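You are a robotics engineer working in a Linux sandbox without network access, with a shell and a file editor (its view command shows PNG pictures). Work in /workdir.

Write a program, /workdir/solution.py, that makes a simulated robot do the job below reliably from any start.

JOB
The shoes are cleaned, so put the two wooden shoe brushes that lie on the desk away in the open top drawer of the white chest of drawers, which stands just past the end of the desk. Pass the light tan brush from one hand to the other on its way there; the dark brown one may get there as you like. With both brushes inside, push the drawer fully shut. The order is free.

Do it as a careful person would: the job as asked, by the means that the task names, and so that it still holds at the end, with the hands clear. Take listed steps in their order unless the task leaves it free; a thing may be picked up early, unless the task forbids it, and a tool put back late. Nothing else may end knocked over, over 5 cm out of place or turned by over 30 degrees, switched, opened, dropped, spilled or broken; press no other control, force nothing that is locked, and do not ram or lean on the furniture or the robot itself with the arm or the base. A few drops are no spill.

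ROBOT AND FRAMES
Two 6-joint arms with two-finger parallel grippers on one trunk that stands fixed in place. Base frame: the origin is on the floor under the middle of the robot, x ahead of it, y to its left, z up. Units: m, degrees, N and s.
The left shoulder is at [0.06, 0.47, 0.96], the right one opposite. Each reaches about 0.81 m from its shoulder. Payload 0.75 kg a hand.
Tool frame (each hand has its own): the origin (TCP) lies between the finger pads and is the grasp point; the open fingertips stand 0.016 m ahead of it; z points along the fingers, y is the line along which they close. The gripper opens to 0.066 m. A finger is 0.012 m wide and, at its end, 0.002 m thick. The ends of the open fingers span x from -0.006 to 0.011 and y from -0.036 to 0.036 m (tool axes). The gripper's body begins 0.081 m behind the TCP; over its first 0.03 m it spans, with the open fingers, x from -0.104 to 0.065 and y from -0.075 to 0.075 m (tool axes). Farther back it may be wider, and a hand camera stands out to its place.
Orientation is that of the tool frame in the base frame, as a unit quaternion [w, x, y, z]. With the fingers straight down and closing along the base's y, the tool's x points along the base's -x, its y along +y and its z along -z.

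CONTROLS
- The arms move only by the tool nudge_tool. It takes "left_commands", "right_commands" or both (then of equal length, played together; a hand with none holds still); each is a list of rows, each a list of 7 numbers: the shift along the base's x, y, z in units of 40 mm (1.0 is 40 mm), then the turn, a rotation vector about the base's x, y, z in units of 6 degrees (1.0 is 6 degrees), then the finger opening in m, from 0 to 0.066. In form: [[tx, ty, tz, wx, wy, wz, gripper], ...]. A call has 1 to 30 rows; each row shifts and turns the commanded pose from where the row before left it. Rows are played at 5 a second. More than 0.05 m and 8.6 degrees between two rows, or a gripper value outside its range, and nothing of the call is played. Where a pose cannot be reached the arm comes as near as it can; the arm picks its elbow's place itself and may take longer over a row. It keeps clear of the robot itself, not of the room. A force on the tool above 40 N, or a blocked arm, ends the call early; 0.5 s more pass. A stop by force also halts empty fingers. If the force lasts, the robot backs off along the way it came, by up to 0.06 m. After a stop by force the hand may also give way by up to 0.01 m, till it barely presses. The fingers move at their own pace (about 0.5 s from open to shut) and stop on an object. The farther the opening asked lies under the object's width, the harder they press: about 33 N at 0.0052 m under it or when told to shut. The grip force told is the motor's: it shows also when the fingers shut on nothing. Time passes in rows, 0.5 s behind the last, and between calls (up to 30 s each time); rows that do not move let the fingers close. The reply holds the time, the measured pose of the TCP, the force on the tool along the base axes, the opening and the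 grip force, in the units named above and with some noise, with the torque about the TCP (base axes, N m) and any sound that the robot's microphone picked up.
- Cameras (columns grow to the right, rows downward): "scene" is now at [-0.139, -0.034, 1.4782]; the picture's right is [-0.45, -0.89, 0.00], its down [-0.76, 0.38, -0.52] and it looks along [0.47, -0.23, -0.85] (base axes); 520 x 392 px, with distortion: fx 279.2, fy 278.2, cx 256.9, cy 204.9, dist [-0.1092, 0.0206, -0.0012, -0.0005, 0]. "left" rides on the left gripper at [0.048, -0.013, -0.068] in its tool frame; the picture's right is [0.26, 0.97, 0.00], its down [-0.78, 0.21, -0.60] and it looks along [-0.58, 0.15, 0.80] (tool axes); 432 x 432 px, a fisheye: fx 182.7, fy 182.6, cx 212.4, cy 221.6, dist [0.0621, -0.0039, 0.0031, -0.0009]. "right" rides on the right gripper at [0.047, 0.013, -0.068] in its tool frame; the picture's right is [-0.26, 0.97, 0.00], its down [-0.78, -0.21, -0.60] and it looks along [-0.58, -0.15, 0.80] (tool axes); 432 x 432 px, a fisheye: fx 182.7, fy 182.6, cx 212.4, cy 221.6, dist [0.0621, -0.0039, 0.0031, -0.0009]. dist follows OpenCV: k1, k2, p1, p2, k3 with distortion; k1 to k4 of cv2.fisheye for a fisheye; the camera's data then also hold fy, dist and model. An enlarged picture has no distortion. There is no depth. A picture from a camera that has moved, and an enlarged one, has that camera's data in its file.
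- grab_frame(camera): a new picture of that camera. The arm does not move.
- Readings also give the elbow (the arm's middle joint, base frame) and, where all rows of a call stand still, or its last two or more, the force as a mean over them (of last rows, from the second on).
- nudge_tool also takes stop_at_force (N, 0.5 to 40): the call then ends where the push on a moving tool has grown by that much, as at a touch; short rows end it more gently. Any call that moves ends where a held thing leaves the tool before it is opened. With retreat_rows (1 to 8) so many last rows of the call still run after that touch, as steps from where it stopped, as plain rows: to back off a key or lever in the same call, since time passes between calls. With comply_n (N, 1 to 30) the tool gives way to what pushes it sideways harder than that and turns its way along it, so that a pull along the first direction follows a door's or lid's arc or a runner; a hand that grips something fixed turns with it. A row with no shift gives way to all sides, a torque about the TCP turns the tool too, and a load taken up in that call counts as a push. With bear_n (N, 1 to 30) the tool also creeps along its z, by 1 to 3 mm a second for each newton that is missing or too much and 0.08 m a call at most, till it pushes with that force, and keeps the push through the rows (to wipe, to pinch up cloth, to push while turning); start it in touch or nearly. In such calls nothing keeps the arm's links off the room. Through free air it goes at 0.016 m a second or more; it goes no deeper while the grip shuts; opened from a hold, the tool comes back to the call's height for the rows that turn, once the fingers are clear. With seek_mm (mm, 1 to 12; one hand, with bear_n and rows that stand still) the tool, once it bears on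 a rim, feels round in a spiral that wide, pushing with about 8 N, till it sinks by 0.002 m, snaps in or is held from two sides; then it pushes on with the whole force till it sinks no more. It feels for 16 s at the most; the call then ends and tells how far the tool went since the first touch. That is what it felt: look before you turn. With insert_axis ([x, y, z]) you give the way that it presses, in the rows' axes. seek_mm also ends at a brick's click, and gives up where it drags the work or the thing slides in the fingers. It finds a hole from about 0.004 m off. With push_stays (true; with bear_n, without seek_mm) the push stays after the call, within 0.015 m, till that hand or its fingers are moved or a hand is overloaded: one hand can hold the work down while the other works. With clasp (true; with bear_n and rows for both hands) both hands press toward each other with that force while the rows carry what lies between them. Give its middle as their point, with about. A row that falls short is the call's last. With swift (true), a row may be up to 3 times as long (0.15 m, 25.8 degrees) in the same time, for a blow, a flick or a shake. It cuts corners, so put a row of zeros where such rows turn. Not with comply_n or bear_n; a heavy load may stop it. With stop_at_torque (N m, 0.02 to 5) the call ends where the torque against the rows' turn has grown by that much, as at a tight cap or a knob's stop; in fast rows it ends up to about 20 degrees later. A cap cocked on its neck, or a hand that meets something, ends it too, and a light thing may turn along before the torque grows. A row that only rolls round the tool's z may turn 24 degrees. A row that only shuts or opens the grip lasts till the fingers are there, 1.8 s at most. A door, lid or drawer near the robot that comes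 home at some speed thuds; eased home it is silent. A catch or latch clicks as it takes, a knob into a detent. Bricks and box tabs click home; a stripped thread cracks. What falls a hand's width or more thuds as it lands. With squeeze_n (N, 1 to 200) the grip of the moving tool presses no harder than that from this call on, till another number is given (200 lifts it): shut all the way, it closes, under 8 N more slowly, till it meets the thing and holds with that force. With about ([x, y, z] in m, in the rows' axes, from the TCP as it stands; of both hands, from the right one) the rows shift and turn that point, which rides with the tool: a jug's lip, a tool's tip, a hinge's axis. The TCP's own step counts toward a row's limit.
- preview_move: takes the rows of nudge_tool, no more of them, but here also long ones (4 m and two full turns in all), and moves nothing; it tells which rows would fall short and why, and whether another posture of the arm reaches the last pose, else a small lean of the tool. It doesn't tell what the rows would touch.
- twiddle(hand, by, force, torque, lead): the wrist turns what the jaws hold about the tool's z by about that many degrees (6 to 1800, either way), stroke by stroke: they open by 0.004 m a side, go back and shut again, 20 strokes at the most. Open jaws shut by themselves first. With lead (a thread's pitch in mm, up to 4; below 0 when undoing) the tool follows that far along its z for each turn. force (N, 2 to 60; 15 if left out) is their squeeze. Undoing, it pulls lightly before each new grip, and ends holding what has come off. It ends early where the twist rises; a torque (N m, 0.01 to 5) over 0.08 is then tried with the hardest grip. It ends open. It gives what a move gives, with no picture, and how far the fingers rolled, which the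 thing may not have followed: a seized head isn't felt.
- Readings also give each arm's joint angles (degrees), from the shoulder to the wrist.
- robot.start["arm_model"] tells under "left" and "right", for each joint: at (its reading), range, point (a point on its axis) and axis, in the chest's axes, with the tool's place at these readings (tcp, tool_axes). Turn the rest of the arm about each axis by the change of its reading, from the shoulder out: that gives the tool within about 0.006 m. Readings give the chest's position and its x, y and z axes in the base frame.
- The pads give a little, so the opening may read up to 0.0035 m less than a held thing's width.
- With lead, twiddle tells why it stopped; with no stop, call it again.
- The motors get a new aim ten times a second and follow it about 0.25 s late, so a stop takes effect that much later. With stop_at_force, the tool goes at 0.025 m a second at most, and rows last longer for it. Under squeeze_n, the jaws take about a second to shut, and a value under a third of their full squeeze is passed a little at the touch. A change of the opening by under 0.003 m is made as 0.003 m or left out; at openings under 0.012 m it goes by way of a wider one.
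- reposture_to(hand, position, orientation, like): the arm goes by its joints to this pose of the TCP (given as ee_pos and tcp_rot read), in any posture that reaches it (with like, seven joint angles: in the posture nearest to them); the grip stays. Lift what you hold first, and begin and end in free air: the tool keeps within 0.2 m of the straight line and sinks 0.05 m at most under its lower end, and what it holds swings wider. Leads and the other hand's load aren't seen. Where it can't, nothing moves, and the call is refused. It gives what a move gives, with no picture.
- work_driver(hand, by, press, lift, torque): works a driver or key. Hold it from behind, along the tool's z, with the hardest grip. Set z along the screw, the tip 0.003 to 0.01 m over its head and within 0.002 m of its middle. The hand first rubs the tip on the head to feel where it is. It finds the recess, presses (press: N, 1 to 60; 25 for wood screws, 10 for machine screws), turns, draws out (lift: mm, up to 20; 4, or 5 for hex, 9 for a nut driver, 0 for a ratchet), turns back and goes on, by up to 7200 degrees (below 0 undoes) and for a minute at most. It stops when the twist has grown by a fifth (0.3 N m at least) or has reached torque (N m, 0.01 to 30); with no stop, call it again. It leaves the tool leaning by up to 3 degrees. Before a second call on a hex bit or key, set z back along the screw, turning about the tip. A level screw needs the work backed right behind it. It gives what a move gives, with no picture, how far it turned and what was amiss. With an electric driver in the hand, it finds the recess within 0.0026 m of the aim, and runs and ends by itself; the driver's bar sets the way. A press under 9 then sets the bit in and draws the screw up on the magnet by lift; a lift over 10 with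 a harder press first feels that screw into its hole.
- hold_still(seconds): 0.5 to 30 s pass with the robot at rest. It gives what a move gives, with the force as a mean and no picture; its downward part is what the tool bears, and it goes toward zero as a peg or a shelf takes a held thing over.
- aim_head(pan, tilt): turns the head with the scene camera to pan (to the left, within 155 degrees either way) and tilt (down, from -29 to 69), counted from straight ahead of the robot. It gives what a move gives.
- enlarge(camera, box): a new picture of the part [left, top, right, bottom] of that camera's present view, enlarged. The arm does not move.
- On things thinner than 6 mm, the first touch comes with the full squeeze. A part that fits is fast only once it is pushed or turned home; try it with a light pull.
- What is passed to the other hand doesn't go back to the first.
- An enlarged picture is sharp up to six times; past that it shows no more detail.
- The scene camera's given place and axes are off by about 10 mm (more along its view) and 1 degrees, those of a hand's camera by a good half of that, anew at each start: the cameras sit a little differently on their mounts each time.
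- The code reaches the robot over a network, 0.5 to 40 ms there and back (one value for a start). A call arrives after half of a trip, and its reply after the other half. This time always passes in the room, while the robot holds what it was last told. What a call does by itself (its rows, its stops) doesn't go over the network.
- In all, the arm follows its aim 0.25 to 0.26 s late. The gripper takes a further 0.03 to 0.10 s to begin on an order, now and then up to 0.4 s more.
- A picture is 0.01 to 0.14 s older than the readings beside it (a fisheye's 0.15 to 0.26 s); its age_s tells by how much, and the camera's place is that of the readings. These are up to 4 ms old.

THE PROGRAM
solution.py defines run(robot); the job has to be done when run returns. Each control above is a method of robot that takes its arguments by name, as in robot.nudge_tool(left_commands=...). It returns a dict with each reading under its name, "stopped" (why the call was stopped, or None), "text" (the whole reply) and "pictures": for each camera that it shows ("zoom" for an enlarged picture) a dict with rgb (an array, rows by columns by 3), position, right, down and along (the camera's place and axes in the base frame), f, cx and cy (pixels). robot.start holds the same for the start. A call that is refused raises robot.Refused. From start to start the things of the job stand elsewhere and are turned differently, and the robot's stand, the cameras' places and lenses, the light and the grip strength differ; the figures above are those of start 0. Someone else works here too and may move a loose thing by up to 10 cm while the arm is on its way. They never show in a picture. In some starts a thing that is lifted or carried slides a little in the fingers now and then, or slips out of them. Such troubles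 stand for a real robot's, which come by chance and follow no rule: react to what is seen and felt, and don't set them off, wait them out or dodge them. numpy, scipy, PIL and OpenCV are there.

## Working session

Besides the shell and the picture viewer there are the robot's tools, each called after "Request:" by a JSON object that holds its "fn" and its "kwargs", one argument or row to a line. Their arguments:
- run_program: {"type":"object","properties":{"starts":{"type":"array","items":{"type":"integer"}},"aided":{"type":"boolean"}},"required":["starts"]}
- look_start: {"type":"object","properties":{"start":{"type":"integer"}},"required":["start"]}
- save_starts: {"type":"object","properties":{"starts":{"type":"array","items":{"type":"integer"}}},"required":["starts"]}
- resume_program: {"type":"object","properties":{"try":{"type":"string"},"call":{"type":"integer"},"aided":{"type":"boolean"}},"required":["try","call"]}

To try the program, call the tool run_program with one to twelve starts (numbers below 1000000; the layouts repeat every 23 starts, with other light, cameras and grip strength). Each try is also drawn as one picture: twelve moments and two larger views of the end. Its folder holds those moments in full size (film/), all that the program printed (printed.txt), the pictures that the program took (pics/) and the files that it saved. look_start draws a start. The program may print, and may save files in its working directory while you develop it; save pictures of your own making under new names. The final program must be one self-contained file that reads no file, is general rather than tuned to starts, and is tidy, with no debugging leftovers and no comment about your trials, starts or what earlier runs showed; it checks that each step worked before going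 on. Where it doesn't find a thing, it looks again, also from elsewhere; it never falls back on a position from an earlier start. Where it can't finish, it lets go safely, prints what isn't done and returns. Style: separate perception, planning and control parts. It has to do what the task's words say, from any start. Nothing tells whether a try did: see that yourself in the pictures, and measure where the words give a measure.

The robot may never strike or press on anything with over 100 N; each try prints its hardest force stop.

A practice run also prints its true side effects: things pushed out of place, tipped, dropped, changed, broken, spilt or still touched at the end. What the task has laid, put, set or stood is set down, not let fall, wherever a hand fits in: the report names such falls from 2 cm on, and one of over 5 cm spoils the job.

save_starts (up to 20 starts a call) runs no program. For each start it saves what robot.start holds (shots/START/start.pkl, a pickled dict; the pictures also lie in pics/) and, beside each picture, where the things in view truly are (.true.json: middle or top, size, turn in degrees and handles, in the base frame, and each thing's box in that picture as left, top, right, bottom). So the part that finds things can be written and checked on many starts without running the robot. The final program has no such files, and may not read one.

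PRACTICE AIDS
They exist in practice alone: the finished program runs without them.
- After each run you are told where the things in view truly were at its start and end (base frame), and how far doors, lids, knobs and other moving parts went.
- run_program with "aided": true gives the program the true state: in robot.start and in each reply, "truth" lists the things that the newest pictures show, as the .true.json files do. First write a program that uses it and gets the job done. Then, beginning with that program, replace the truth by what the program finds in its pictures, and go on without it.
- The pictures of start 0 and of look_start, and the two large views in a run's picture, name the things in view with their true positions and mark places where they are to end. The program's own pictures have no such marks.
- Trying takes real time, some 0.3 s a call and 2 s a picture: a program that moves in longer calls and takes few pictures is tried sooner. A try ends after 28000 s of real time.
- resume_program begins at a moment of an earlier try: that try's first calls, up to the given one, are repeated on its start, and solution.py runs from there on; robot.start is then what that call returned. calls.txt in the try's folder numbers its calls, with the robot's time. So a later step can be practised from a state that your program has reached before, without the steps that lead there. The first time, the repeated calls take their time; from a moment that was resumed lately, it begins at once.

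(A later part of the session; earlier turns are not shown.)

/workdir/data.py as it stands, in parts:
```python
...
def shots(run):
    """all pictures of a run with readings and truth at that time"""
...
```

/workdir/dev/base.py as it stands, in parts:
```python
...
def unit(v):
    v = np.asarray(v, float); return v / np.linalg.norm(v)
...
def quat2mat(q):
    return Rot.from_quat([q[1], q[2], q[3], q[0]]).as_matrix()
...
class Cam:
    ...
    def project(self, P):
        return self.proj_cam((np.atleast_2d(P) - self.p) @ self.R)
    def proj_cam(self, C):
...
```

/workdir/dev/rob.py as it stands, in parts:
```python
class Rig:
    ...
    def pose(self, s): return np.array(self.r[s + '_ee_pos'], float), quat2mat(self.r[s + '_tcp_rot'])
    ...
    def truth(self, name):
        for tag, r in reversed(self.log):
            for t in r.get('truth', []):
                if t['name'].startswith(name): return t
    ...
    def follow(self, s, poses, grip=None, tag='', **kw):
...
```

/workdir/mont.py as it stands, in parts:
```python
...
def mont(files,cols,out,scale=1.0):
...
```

View /workdir/v/a.png

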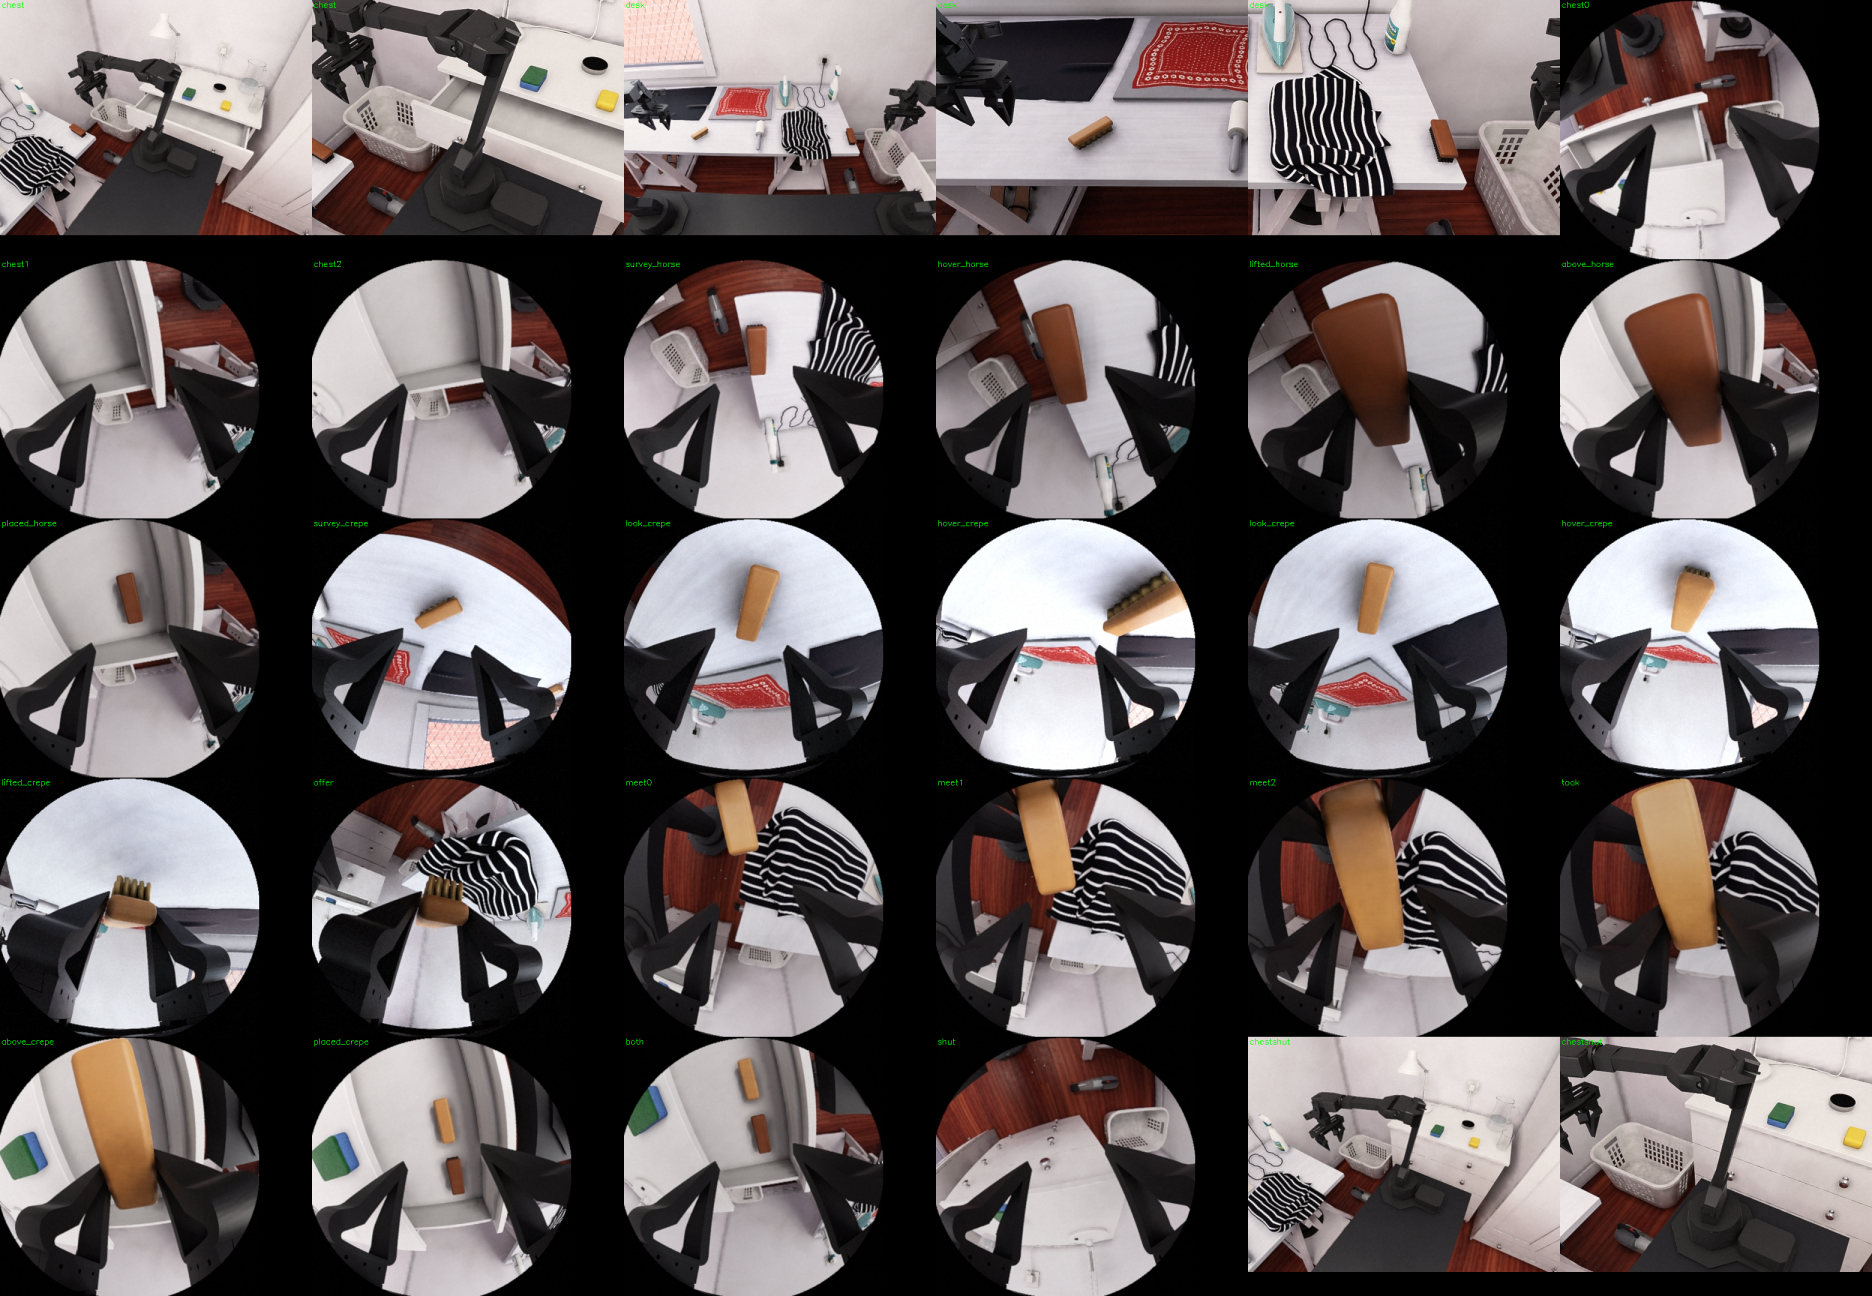

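```bash
cd /workdir && ls runs/009_start0 runs/009_start0/film | head -40; python3 - <<'E'
import pickle,numpy as np
L=pickle.load(open('runs/009_start0/log.pkl','rb'))
on=False
for i,(t,r) in enumerate(L):
    if 'hover_crepe' in t: on=True
    if not on: continue
    tr=[x for x in r.get('truth',[]) if x['name'].startswith('crepe')]
    print(i,t,r.get('time_s'),r.get('left_ee_pos'),r.get('left_opening'),r.get('left_grasp_force'),r.get('stopped'),[(x['centre'],x['yaw'],x['tilt']) for x in tr])
    if r.get('stopped'): print(r['text'][:900])
    if 'meet0' in t: break
E
tail -30 runs/009_start0/printed.txt | cut -c1-220
```

```text
runs/009_start0:
calls.txt
film
film.png
log.pkl
pics
printed.txt
solution.py

runs/009_start0/film:
00_0s.png
01_7s.png
02_20s.png
03_32s.png
04_49s.png
05_60s.png
06_77s.png
07_89s.png
08_109s.png
09_122s.png
10_147s.png
11_147s.png
60 hold_still:hover_crepe 69.3 [0.5239, 0.5056, 0.832] 0.066 0.0 None [([0.53, 0.473, 0.766], 102.0, 0)]
61 grab_frame:hover_crepe None None None None None [([0.53, 0.473, 0.766], 102.0, 0)]
62 nudge_tool: 70.7 [0.5225, 0.5049, 0.7852] 0.066 0.0 None [([0.53, 0.473, 0.766], 102.0, 0)]
63 nudge_tool:settle 71.4 [0.5205, 0.5046, 0.7723] 0.066 0.1 None [([0.53, 0.473, 0.766], 102.0, 0)]
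64 nudge_tool:settle 72.1 [0.5204, 0.5046, 0.7711] 0.066 0.1 None [([0.53, 0.473, 0.766], 102.0, 0)]
65 nudge_tool:settle 72.9 [0.5245, 0.5061, 0.7729] 0.066 0.1 None [([0.53, 0.473, 0.766], 102.0, 0)]
66 nudge_tool: 74.2 [0.5248, 0.5064, 0.7727] 0.0329 33.4 None [([0.529, 0.472, 0.766], 103.0, 0)]
67 nudge_tool: 75.6 [0.5136, 0.5031, 0.8081] 0.0329 32.8 None [([0.518, 0.469, 0.802], 102.0, 1)]
68 hold_still:lifted_crepe 76.6 [0.5128, 0.5029, 0.8083] 0.0329 33.1 None [([0.517, 0.469, 0.802], 102.0, 1)]
69 grab_frame:lifted_crepe None None None None None [([0.517, 0.469, 0.802], 102.0, 1)]
70 nudge_tool: 78.7 [0.4507, 0.5077, 0.9335] 0.0 24.2 stopped in row 5 (left hand): the held thing left the tool; the commanded pose is now the measured one [([-0.291, 0.602, 0.041], -144.0, 157)]
time_s: 78.7
left_ee_pos: [0.4507, 0.5077, 0.9335]
left_tcp_rot: [0.27, 0.593, 0.727, -0.216]
left_contact_force: [-2.2, -0.9, 0.3]
left_ft_torque: [0.29, -0.11, 0.12]
left_opening: 0.0
left_grasp_force: 24.2
left_joint angles: [-24.3, 15.5, 0.0, 104.0, 40.9, 75.2, -118.9]
left_elbow: [0.1849, 0.5272, 1.2331]
right_ee_pos: [0.3819, -0.4035, 1.0013]
right_tcp_rot: [-0.002, 0.338, 0.941, -0.027]
right_contact_force: [2.2, -0.4, 1.6]
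right_ft_torque: [0.08, 0.17, 0.03]
right_opening: 0.0658
right_grasp_force: 0.1
right_joint angles: [13.1, -3.4, 0.0, 105.4, -2.5, 79.9, 53.1]
right_elbow: [0.101, -0.4611, 1.2631]
left joints allow a turn about the tool's z of: [50.0, -290.0]
chest position: [0.0001, 0.0002, 0.9601]
chest axes: [[1.0, 0.0, 0.0], [0.0, 1.0, 0.0], [0.0, 0.0, 1.0]]
head pan, tilt: [0.0, 41.9]
heard: thud, thud
stopped in row 5 (left hand): the held thing left the tool; the comma
71 nudge_tool: 83.6 [0.3844, -0.0652, 0.9157] 0.0 24.7 None [([-0.428, 0.81, 0.016], -85.0, 180)]
72 nudge_tool:settle 84.3 [0.3836, -0.0719, 0.9202] 0.0 24.8 None [([-0.428, 0.81, 0.016], -85.0, 180)]
73 hold_still:offer 85.4 [0.3835, -0.0729, 0.9206] 0.0 25.1 None [([-0.428, 0.81, 0.016], -85.0, 180)]
74 grab_frame:offer None None None None None [([-0.428, 0.81, 0.016], -85.0, 180)]
75 nudge_tool: 87.1 [0.3836, -0.0734, 0.9209] 0.0 24.2 None [([-0.428, 0.81, 0.016], -85.0, 180)]
76 hold_still:meet0 88.1 [0.3837, -0.0735, 0.9211] 0.0 24.6 None [([-0.428, 0.81, 0.016], -85.0, 180)]
```

```bash
cd /workdir && sed -n 64,76p runs/009_start0/calls.txt | cut -c1-260; cat > dev/e4.py <<'E'
def run(robot):
    g = Rig(robot); s='left'; g.grip[s]=0.0
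    p0,R=g.pose(s); p1=np.array([0.44,0.508,0.93])
    for k in range(1,13):
        r=g.follow(s,[(p0+(p1-p0)*k/12,R)])
        t=g.truth('crepe'); print(k,r['time_s'],g.pose(s)[0],r['left_opening'],r['left_grasp_force'],t['centre'],t['yaw'],t['tilt'],r['stopped'])
        if r['stopped']: break
E
cat dev/base.py dev/rob.py dev/e4.py > solution.py
```

```text
64 72.1 s nudge_tool
65 72.9 s nudge_tool
66 74.2 s nudge_tool
67 75.6 s nudge_tool
68 76.6 s hold_still
69 76.6 s grab_frame
70 78.7 s nudge_tool
71 83.6 s nudge_tool
72 84.3 s nudge_tool
73 85.4 s hold_still
74 85.4 s grab_frame
75 87.1 s nudge_tool
76 88.1 s hold_still
```

Request:
{"fn": "resume_program", "kwargs": {
  "try": "009_start0",
  "call": 69,
  "aided": true
}}

```text
start 0: the program ran to its end; ended at 86 s after 12 calls; force stops 0; side effects: shoe brush is still touched; picture: runs/010_start0/film.png
truly, at the start (base frame, m): horsehair buffing brush middle [0.626, -0.36, 0.768], turned -144.0 degrees; top chest drawer inside top [0.06, -0.851, 0.692], turned 180.0 degrees; top chest drawer middle [0.06, -0.791, 0.723], slid to 0.2 (shut 0.0, open 0.343); lint roller middle [0.618, 0.183, 0.776], turned 0.0 degrees
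truly, at the end (base frame, m): horsehair buffing brush middle [0.284, -0.734, 0.709], turned -179.0 degrees; top chest drawer inside top [0.06, -0.826, 0.692], turned 180.0 degrees; crepe suede brush middle [0.439, 0.5, 0.885], turned 98.0 degrees; top chest drawer middle [0.06, -0.766, 0.723], slid to 0.225 (shut 0.0, open 0.343); lint roller middle [0.618, 0.183, 0.776], turned 0.0 degrees; lint roller drum middle [0.675, 0.183, 0.776], turned to 0.0 degrees (shut 0.0, open 360.0)
truly, parts that move: top chest drawer slides from 0 (shut) to 343 (open) mm: 200 at the start, 200 to 225 on the way, 225 at the end; desk lamp switch slides from 0 (shut) to 2 (open) mm: -0 at the start, -0 to -0 on the way, -0 at the end; second chest drawer slides from 0 (shut) to 343 (open) mm: 0 at the start, 0 to 0 on the way, 0 at the end; lint roller drum turns from 0 (shut) to 360 (open) degrees: 0 at the start, 0 to 0 on the way, 0 at the end
1 77.3 [0.5082 0.5032 0.8181] 0.0329 32.4 [0.512, 0.47, 0.812] 102.0 1 None
2 78.0 [0.5008 0.5043 0.829 ] 0.0329 33.2 [0.505, 0.471, 0.822] 102.0 1 None
3 78.7 [0.4948 0.504  0.8397] 0.0329 33.0 [0.498, 0.47, 0.831] 102.0 3 None
4 79.5 [0.4893 0.5044 0.8498] 0.0348 0.0 [0.488, 0.496, 0.805] 100.0 85 None
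5 80.7 [0.4829 0.5058 0.8595] 0.0331 32.7 [0.481, 0.498, 0.814] 101.0 85 None
6 81.4 [0.4774 0.5061 0.8701] 0.0331 32.6 [0.476, 0.498, 0.825] 103.0 85 None
7 82.1 [0.4704 0.5068 0.8795] 0.0331 32.9 [0.469, 0.499, 0.834] 97.0 85 None
8 82.9 [0.4634 0.506  0.8895] 0.0331 33.0 [0.462, 0.498, 0.844] 97.0 85 None
9 83.6 [0.4584 0.5063 0.8998] 0.0331 32.6 [0.457, 0.499, 0.855] 100.0 85 None
10 84.3 [0.4534 0.507  0.9104] 0.0331 32.8 [0.452, 0.499, 0.865] 101.0 85 None
11 85.0 [0.4466 0.5084 0.9202] 0.0331 32.8 [0.445, 0.501, 0.875] 101.0 85 None
12 85.7 [0.4402 0.5079 0.9307] 0.0331 33.6 [0.439, 0.5, 0.885] 98.0 85 None
```

```bash
cd /workdir && cat > t.py <<'E'
import sys; sys.path.insert(0,'dev')
from base import *; from data import shots; from mont import mont
import glob
ims=[]
for run in sorted(glob.glob('runs/009*'))[:4]:
    S=shots(run)
    for side in ('left','right'):
        P=[s for s in S if s['cam']==side and s['read'][side+'_opening']>0.0655]
        M=np.max([s['pic']['rgb'] for s in P],axis=0)
        im=cv2.resize(M[150:380,60:380,::-1],None,fx=2,fy=2,interpolation=cv2.INTER_CUBIC)
        s=P[0]; c=Cam(s['pic']); p=np.array(s['read'][side+'_ee_pos']); R=quat2mat(s['read'][side+'_tcp_rot'])
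        print(run,side,len(P),((c.p-p)@R).round(4), c.K[[0,1,0,1],[0,1,2,2]], c.dist)
        for y in (-0.033,0.033):
            for x in (-0.006,0.006):
                u=c.project(p+R@np.array([x,y,0.016]))[0]; cv2.circle(im,(int((u[0]-60+.5)*2),int((u[1]-150+.5)*2)),2,(0,255,0),-1)
        ims.append(im)
mont(ims,2,'v/a.png',1)
E
python3 t.py
```

```text
runs/009_start0 left 4 [ 0.0472 -0.0123 -0.0674] [182.7 182.6 212.4 221.6] [ 0.0621 -0.0039  0.0031 -0.0009]
runs/009_start0 right 13 [ 0.048   0.0118 -0.0678] [182.7 182.6 212.4 221.6] [ 0.0621 -0.0039  0.0031 -0.0009]
runs/009_start12 left 4 [ 0.0475 -0.0131 -0.0673] [182.7 182.6 212.4 221.6] [ 0.0621 -0.0039  0.0031 -0.0009]
runs/009_start12 right 13 [ 0.0472  0.0133 -0.0676] [182.7 182.6 212.4 221.6] [ 0.0621 -0.0039  0.0031 -0.0009]
runs/009_start14 left 4 [ 0.0478 -0.013  -0.0674] [182.7 182.6 212.4 221.6] [ 0.0621 -0.0039  0.0031 -0.0009]
runs/009_start14 right 7 [ 0.0475  0.0133 -0.0677] [182.7 182.6 212.4 221.6] [ 0.0621 -0.0039  0.0031 -0.0009]
runs/009_start16 left 4 [ 0.048  -0.0124 -0.067 ] [182.7 182.6 212.4 221.6] [ 0.0621 -0.0039  0.0031 -0.0009]
runs/009_start16 right 13 [ 0.0466  0.013  -0.0677] [182.7 182.6 212.4 221.6] [ 0.0621 -0.0039  0.0031 -0.0009]
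```

View /workdir/v/a.png

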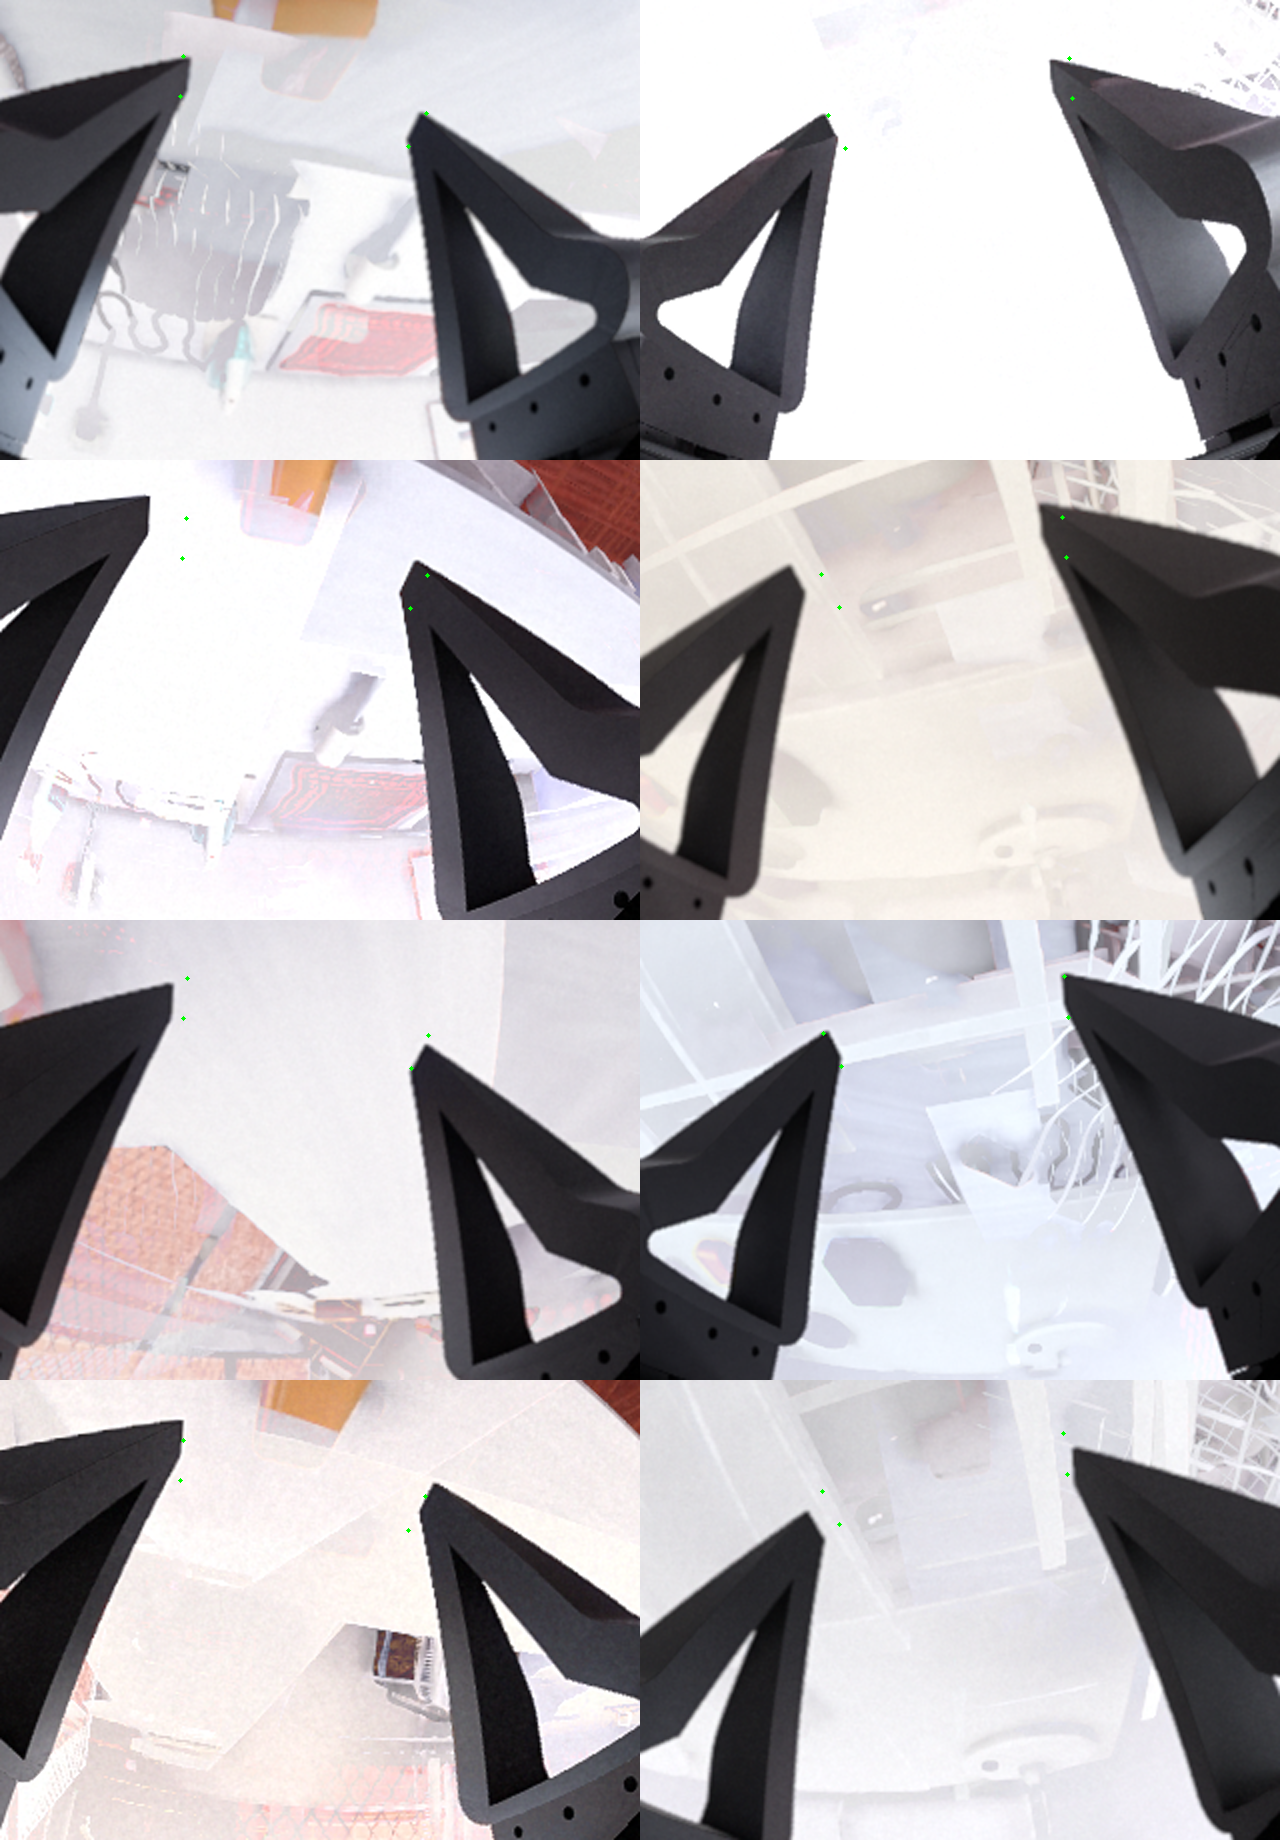

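```bash
cd /workdir && cat > cal.py <<'E'
import sys; sys.path.insert(0,'dev')
from base import *; from data import shots; from mont import mont
import glob, itertools
from scipy.optimize import least_squares
from scipy.ndimage import map_coordinates
def samp(im,uv): return map_coordinates(im,[uv[...,1],uv[...,0]],order=1,mode='nearest')
def outline(m):
    """points, tangents, side sign"""
    P=[];T=[];Sg=[]
    for s in (-1,1):
        top=np.array([m[0],s*m[1],-0.008]); apex=np.array([m[2],s*m[6],0.016]); a2=np.array([m[2],s*0.033,0.016]); low=np.array([m[3],s*0.033,0.016]); root=np.array([m[4],s*m[5],-0.035])
        for a,b,n in ((top,apex,10),(a2,low,5),(low,root,12)):
            for t in np.linspace(0.12,0.88,n): P.append(a+(b-a)*t); T.append(unit(b-a)); Sg.append(s)
    return np.array(P),np.array(T),np.array(Sg)
def geom(c,Rc,pc,P,T,Sg):
    u=c.proj_cam((P-pc)@Rc); t=c.proj_cam((P+T*1e-4-pc)@Rc)-u; t/=np.linalg.norm(t,axis=1)[:,None]
    return u,np.column_stack([t[:,1],-t[:,0]])*(-Sg[:,None])
def fit(c,Rc,pc,G,m):
    P,T,Sg=outline(m); u,n=geom(c,Rc,pc,P,T,Sg)
    B=cv2.GaussianBlur(np.clip((G-70)/60,0,1),(0,0),1.5)
    g=np.arange(-0.015,0.0151,0.0025); D=np.array(list(itertools.product(g,g,g)))
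    U=c.proj_cam(((P[None]-pc-D[:,None])@Rc).reshape(-1,3)).reshape(len(D),-1,2)
    sc=(samp(B,U+3*n)-samp(B,U-3*n)).mean(1); d=D[sc.argmax()]
    for w in (5,3):
        u,n=geom(c,Rc,pc+d,P,T,Sg); k=np.arange(-w,w+.01,0.25)
        pr=samp(G,u[:,None]+n[:,None]*(k[None,:,None]+1))-samp(G,u[:,None]+n[:,None]*(k[None,:,None]-1))
        e=u+n*k[pr.argmax(1)][:,None]; ok=pr.max(1)>25
        r=least_squares(lambda d:((c.proj_cam((P-pc-d)@Rc)-e)*n).sum(1)[ok],d,loss='soft_l1',f_scale=0.7,x_scale=0.001); d=r.x
    return d,e,n,ok,sc.max(),np.abs(r.fun).mean()
data=[]
for run in sorted(glob.glob('runs/009*')):
    S=shots(run)
    for side in ('left','right'):
        P=[s for s in S if s['cam']==side and s['read'][side+'_opening']>0.0655]
        data.append((run,side,P[0]['pic'],P[0]['read'],np.max([s['pic']['rgb'].mean(2) for s in P],axis=0)))
for i in range(40):
    st=pickle.load(open(f'shots/{i}/start.pkl','rb'))
    for side in ('left','right'): data.append((f's{i}',side,st['pictures'][side],st,st['pictures'][side]['rgb'].mean(2)))
m=np.array([0.011,0.046,0.006,-0.006,-0.015,0.033,0.033])
for it in range(4):
    obs=[]
    for name,side,pic,rd,G in data:
        c=Cam(pic); p=np.array(rd[side+'_ee_pos']); R=quat2mat(rd[side+'_tcp_rot']); Rc=R.T@c.R; pc=(c.p-p)@R
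        d,e,n,ok,sc,res=fit(c,Rc,pc,G,m); obs.append((c,Rc,pc,d,e,n,ok,sc,res,name,side,G))
    good=[o for o in obs if o[7]>0.6 and o[6].mean()>0.85]
    def f(x):
        P,_,_=outline(x[:7]); out=[]
        for j,(c,Rc,pc,d,e,n,ok,*_) in enumerate(good):
            dd=x[7+3*j:10+3*j]; out.append(((c.proj_cam((P-pc-dd)@Rc)-e)*n).sum(1)[ok]); out.append(dd/0.004)
        out.append([(x[2]+x[3])/0.001,(x[5]-0.033)/0.0002])
        return np.concatenate(out)
    r=least_squares(f,np.concatenate([m]+[o[3] for o in good]),loss='soft_l1',x_scale=0.001,max_nfev=8); m=r.x[:7]
    D=r.x[7:].reshape(-1,3); print(len(good),m.round(4),np.abs(r.fun).mean().round(2),(D.mean(0)*1000).round(1),(D.std(0)*1000).round(1))
ims=[]
for o in obs[:16]:
    c,Rc,pc,d,e,n,ok,sc,res,name,side,G=o; print(name,side,(d*1000).round(1),round(sc,2),round(res,2),ok.mean().round(2))
    im=cv2.cvtColor(cv2.resize(G[150:380,60:380].astype(np.uint8),None,fx=2,fy=2),cv2.COLOR_GRAY2BGR)
    for u in c.proj_cam((outline(m)[0]-pc-d)@Rc): cv2.circle(im,(int((u[0]-60+.5)*2),int((u[1]-150+.5)*2)),1,(0,255,0),-1)
    ims.append(im)
mont(ims[:6],2,'v/a.png')
print([(o[9],o[10][0],round(o[7],2),(o[3]*1000).round().tolist()) for o in obs[16:]])
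E
time python3 cal.py
```

```text
59 [ 0.0125  0.045   0.0076 -0.0023 -0.0186  0.0366  0.0352] 0.55 [-1.5  0.6  1.7] [4.8 3.5 4.8]
61 [ 0.0129  0.0445  0.0078 -0.0019 -0.0189  0.0372  0.035 ] 0.47 [-1.2  0.3  1.5] [4.8 3.5 5.1]
62 [ 0.0131  0.0444  0.0079 -0.0018 -0.0188  0.0372  0.0351] 0.46 [-1.2  0.3  1.5] [4.8 3.4 5. ]
62 [ 0.0131  0.0444  0.0079 -0.0018 -0.0189  0.0372  0.035 ] 0.47 [-1.2  0.3  1.5] [4.8 3.4 5. ]
runs/009_start0 left [ 4.4 -0.7 -4.3] 0.82 0.27 1.0
runs/009_start0 right [ 4.5  4.1 -5.7] 0.74 0.18 1.0
runs/009_start12 left [-4.2  8.4  5.2] 0.74 0.5 1.0
runs/009_start12 right [-4.   6.3  2.6] 0.72 0.37 1.0
runs/009_start14 left [2.4 2.3 4.5] 0.92 0.26 1.0
runs/009_start14 right [ 3.  -0.1 -2.8] 0.91 0.22 1.0
runs/009_start16 left [-3.3  0.4  0.8] 0.83 0.23 1.0
runs/009_start16 right [1.8 0.6 9.9] 0.84 0.35 1.0
runs/009_start19 left [ 4.5 -0.4 -6.1] 0.69 0.47 0.89
runs/009_start19 right [-4.9 -0.5 11.7] 0.86 0.67 1.0
runs/009_start29 left [ 4.8 -0.1 -0.2] 0.91 0.18 1.0
runs/009_start29 right [-1.2 -2.9  5.2] 0.79 0.34 1.0
runs/009_start32 left [0.9 6.7 5.8] 0.8 0.29 1.0
runs/009_start32 right [ 3.  -1.8  3.1] 0.87 0.34 1.0
runs/009_start8 left [ 7.   0.2 -1.3] 0.87 0.45 1.0
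runs/009_start8 right [-8.  -1.1 -1. ] 0.76 0.2 1.0
[('s0', 'l', np.float64(0.38), [4.0, -1.0, -5.0]), ('s0', 'r', np.float64(0.82), [4.0, 4.0, -6.0]), ('s1', 'l', np.float64(0.31), [-5.0, 4.0, 6.0]), ('s1', 'r', np.float64(0.82), [8.0, 3.0, -2.0]), ('s2', 'l', np.float64(0.58), [2.0, -3.0, 4.0]), ('s2', 'r', np.float64(0.49), [3.0, -2.0, -2.0]), ('s3', 'l', np.float64(0.56), [-5.0, 1.0, -2.0]), ('s3', 'r', np.float64(0.57), [6.0, -5.0, -14.0]), ('s4', 'l', np.float64(0.44), [-1.0, 2.0, -1.0]), ('s4', 'r', np.float64(0.65), [-9.0, -9.0, 6.0]), ('s5', 'l', np.float64(0.71), [-6.0, -1.0, -4.0]), ('s5', 'r', np.float64(0.79), [-5.0, -7.0, -3.0]), ('s6', 'l', np.float64(0.73), [1.0, -3.0, 1.0]), ('s6', 'r', np.float64(0.6), [-7.0, -6.0, 4.0]), ('s7', 'l', np.float64(0.78), [5.0, -2.0, -5.0]), ('s7', 'r', np.float64(0.68), [-6.0, -2.0, 10.0]), ('s8', 'l', np.float64(0.41), [7.0, -0.0, -2.0]), ('s8', 'r', np.float64(0.61), [-8.0, -1.0, -1.0]), ('s9', 'l', np.float64(0.4), [2.0, -3.0, 2.0]), ('s9', 'r', np.float64(0.76), [-6.0, 0.0, 7.0]), ('s10', 'l', np.float64(0.64), [-5.0, 2.0, 13.0]), ('s10', 'r', np.float64(0.83), [-3.0, 3.0, 3.0]), ('s11', 'l', np.float64(0.83), [8.0, 2.0, -10.0]), ('s11', 'r', np.float64(0.7), [-1.0, 1.0, -4.0]), ('s12', 'l', np.float64(0.34), [-4.0, 8.0, 5.0]), ('s12', 'r', np.float64(0.66), [-3.0, 7.0, 1.0]), ('s13', 'l', np.float64(0.62), [-8.0, 2.0, 9.0]), ('s13', 'r', np.float64(0.47), [-3.0, -7.0, 7.0]), ('s14', 'l', np.float64(0.49), [3.0, 2.0, 4.0]), ('s14', 'r', np.float64(0.67), [3.0, 0.0, -3.0]), ('s15', 'l', np.float64(0.78), [5.0, -8.0, -2.0]), ('s15', 'r', np.float64(0.85), [3.0, 2.0, -4.0]), ('s16', 'l', np.float64(0.79), [-3.0, 0.0, 1.0]), ('s16', 'r', np.float64(0.71), [2.0, 1.0, 10.0]), ('s17', 'l', np.float64(0.5), [-3.0, -3.0, -3.0]),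 ('s17', 'r', np.float64(0.72), [-5.0, -2.0, 3.0]), ('s18', 'l', np.float64(0.38), [-3.0, 3.0, -1.0]), ('s18', 'r', np.float64(0.79), [2.0, 3.0, 0.0]), ('s19', 'l', np.float64(0.48), [5.0, -0.0, -6.0]), ('s19', 'r', np.float64(0.63), [-5.0, -0.0, 11.0]), ('s20', 'l', np.float64(0.32), [2.0, 1.0, -0.0]), ('s20', 'r', np.float64(0.66), [0.0, 0.0, 0.0]), ('s21', 'l', np.float64(0.48), [-0.0, -4.0, -4.0]), ('s21', 'r', np.float64(0.83), [-1.0, -0.0, 5.0]), ('s22', 'l', np.float64(0.45), [-2.0, -5.0, -10.0]), ('s22', 'r', np.float64(0.65), [-6.0, 0.0, -8.0]), ('s23', 'l', np.float64(0.78), [-5.0, 4.0, 9.0]), ('s23', 'r', np.float64(0.86), [-0.0, 0.0, 0.0]), ('s24', 'l', np.float64(0.66), [2.0, -1.0, -4.0]), ('s24', 'r', np.float64(0.68), [-4.0, 6.0, 6.0]), ('s25', 'l', np.float64(0.46), [-5.0, -6.0, 1.0]), ('s25', 'r', np.float64(0.62), [-2.0, -2.0, 8.0]), ('s26', 'l', np.float64(0.84), [0.0, 2.0, -0.0]), ('s26', 'r', np.float64(0.76), [-8.0, -5.0, 5.0]), ('s27', 'l', np.float64(0.31), [-8.0, -4.0, 4.0]), ('s27', 'r', np.float64(0.61), [-5.0, 1.0, 1.0]), ('s28', 'l', np.float64(0.39), [-5.0, 2.0, -3.0]), ('s28', 'r', np.float64(0.74), [-0.0, 4.0, 2.0]), ('s29', 'l', np.float64(0.79), [5.0, -0.0, -0.0]), ('s29', 'r', np.float64(0.61), [-1.0, -3.0, 4.0]), ('s30', 'l', np.float64(0.69), [-7.0, 1.0, -1.0]), ('s30', 'r', np.float64(0.66), [-4.0, 4.0, 7.0]), ('s31', 'l', np.float64(0.27), [-9.0, 2.0, 10.0]), ('s31', 'r', np.float64(0.74), [-7.0, 0.0, 4.0]), ('s32', 'l', np.float64(0.37), [1.0, 7.0, 6.0]), ('s32', 'r', np.float64(0.75), [3.0, -2.0, 3.0]), ('s33', 'l', np.float64(0.7), [-0.0, 2.0, 5.0]), ('s33', 'r', np.float64(0.55), [-5.0, 4.0, -2.0]), ('s34', 'l', np.float64(0.49), [-1.0, -3.0, 1.0]), ('s34', 'r', np.float64(0.81), [3.0, 3.0, -2.0]), ('s35', 'l', np.float64(0.43),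 [2.0, 1.0, 0.0]), ('s35', 'r', np.float64(0.69), [-9.0, -4.0, 6.0]), ('s36', 'l', np.float64(0.41), [1.0, 3.0, 5.0]), ('s36', 'r', np.float64(0.72), [-12.0, -1.0, 2.0]), ('s37', 'l', np.float64(0.39), [7.0, 1.0, -0.0]), ('s37', 'r', np.float64(0.71), [5.0, -2.0, 1.0]), ('s38', 'l', np.float64(0.42), [1.0, -5.0, -5.0]), ('s38', 'r', np.float64(0.76), [-4.0, 4.0, -4.0]), ('s39', 'l', np.float64(0.4), [-11.0, 2.0, 7.0]), ('s39', 'r', np.float64(0.53), [-3.0, -8.0, 6.0])]
real	0m25.245s
user	0m28.877s
sys	0m0.624s
```

View /workdir/v/a.png

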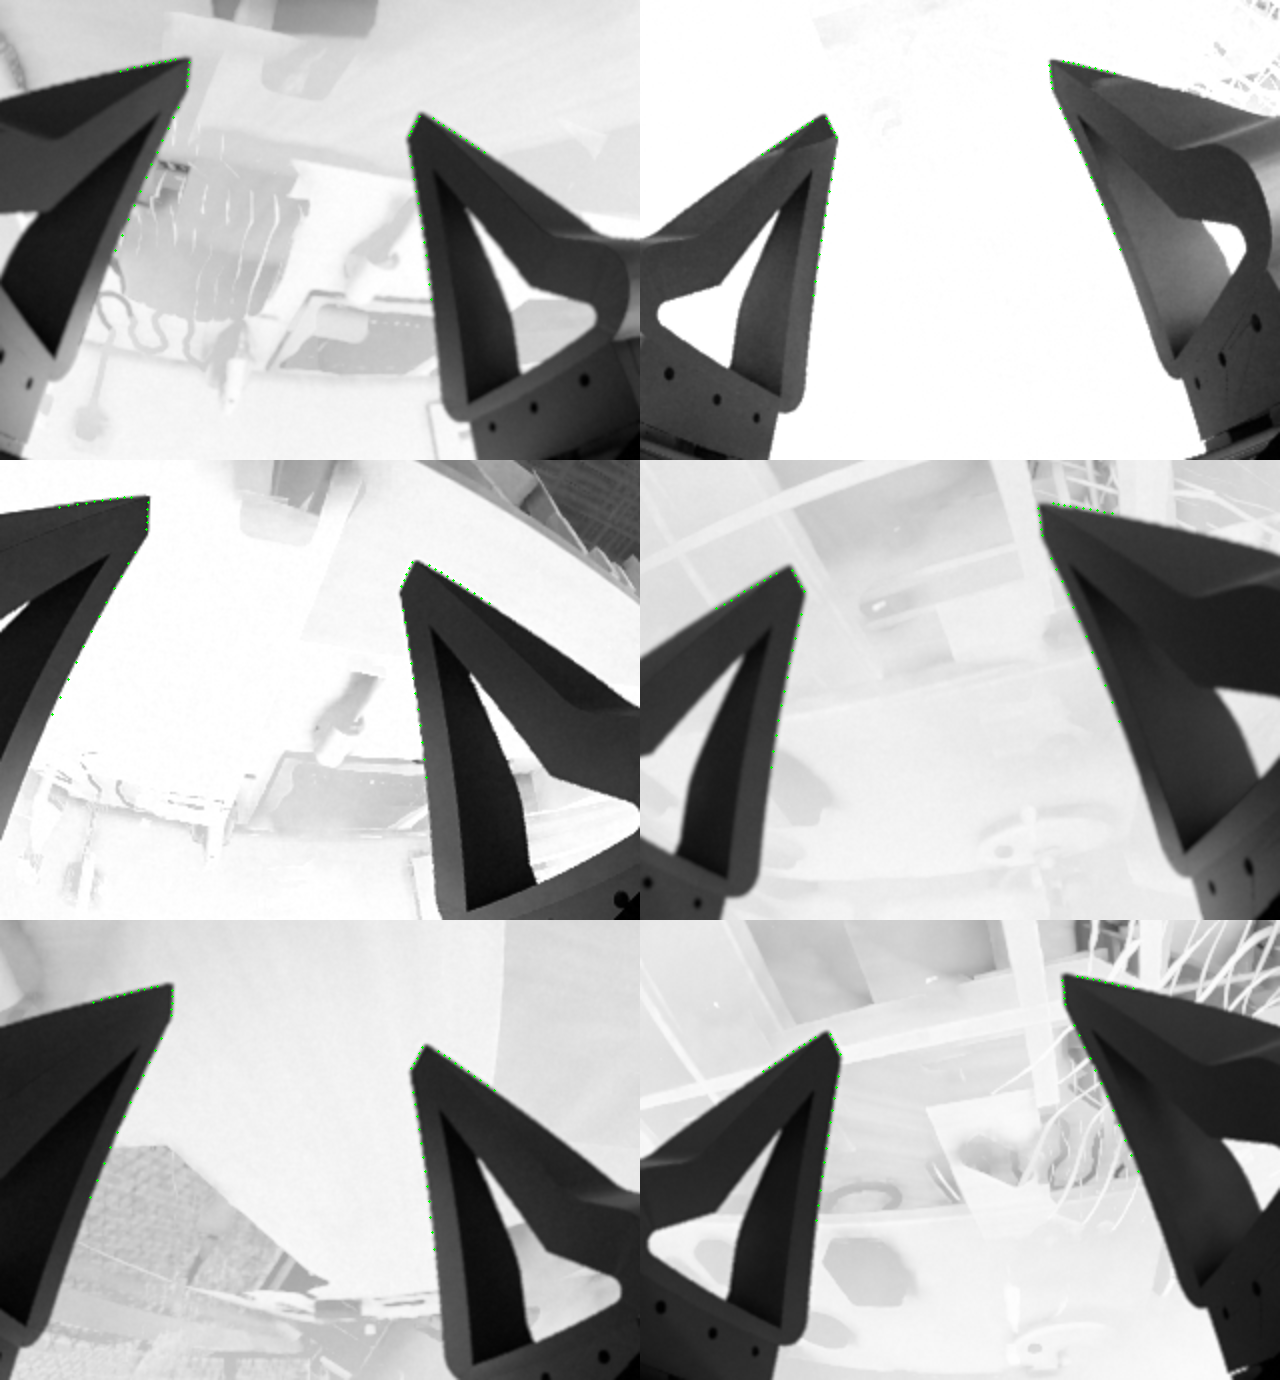

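```bash
cd /workdir && cat > t.py <<'E'
import sys; sys.path.insert(0,'dev')
from base import *; from data import shots; from mont import mont
import glob
def balance(rgb):
    f=rgb.astype(np.float32); px=f.reshape(-1,3); mx=px.max(1); mn=px.min(1)
    w=px[(mn>110)&(mx<250)&(mx-mn<0.25*mx)]
    if len(w)<200: return f,np.ones(3)
    k=np.median(w/w.mean(1,keepdims=True),axis=0); return f/k,k
ims=[]
for run in sorted(glob.glob('runs/009*')):
    for s in shots(run):
        if s['tag'] in('survey_horse','hover_horse','survey_crepe','meet1','both','above_horse') or (s['tag']=='desk' and s['cam']=='zoom'):
            f,k=balance(s['pic']['rgb']); f=cv2.GaussianBlur(f,(0,0),0.8); r,g,b=f.transpose(2,0,1)
            hue=(g-b)/np.maximum(r-b,1); sat=(r-b)/np.maximum(r,1)
            v=np.clip(hue,0,1); im=cv2.applyColorMap((v*255).astype(np.uint8),cv2.COLORMAP_JET)
            im[(sat<0.25)|(r-b<15)]=0
            im=cv2.resize(im,(216,216)); o=cv2.resize(s['pic']['rgb'][...,::-1],(216,216))
            ims.append((s['tag'],run,np.vstack([o,im])))
import collections
by=collections.OrderedDict()
for t,r,i in ims: by.setdefault(r,collections.OrderedDict()).setdefault(t if t!='desk' or 'desk' not in by[r] else 'desk2',i)
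L=[]
for r in by:
    x=list(by[r].values()); L+=x+[np.zeros_like(x[0])]*(8-len(x))
mont(L[:32],8,'v/a.png'); mont(L[32:],8,'v/b.png')
E
python3 t.py
```

```text
(no output)
```

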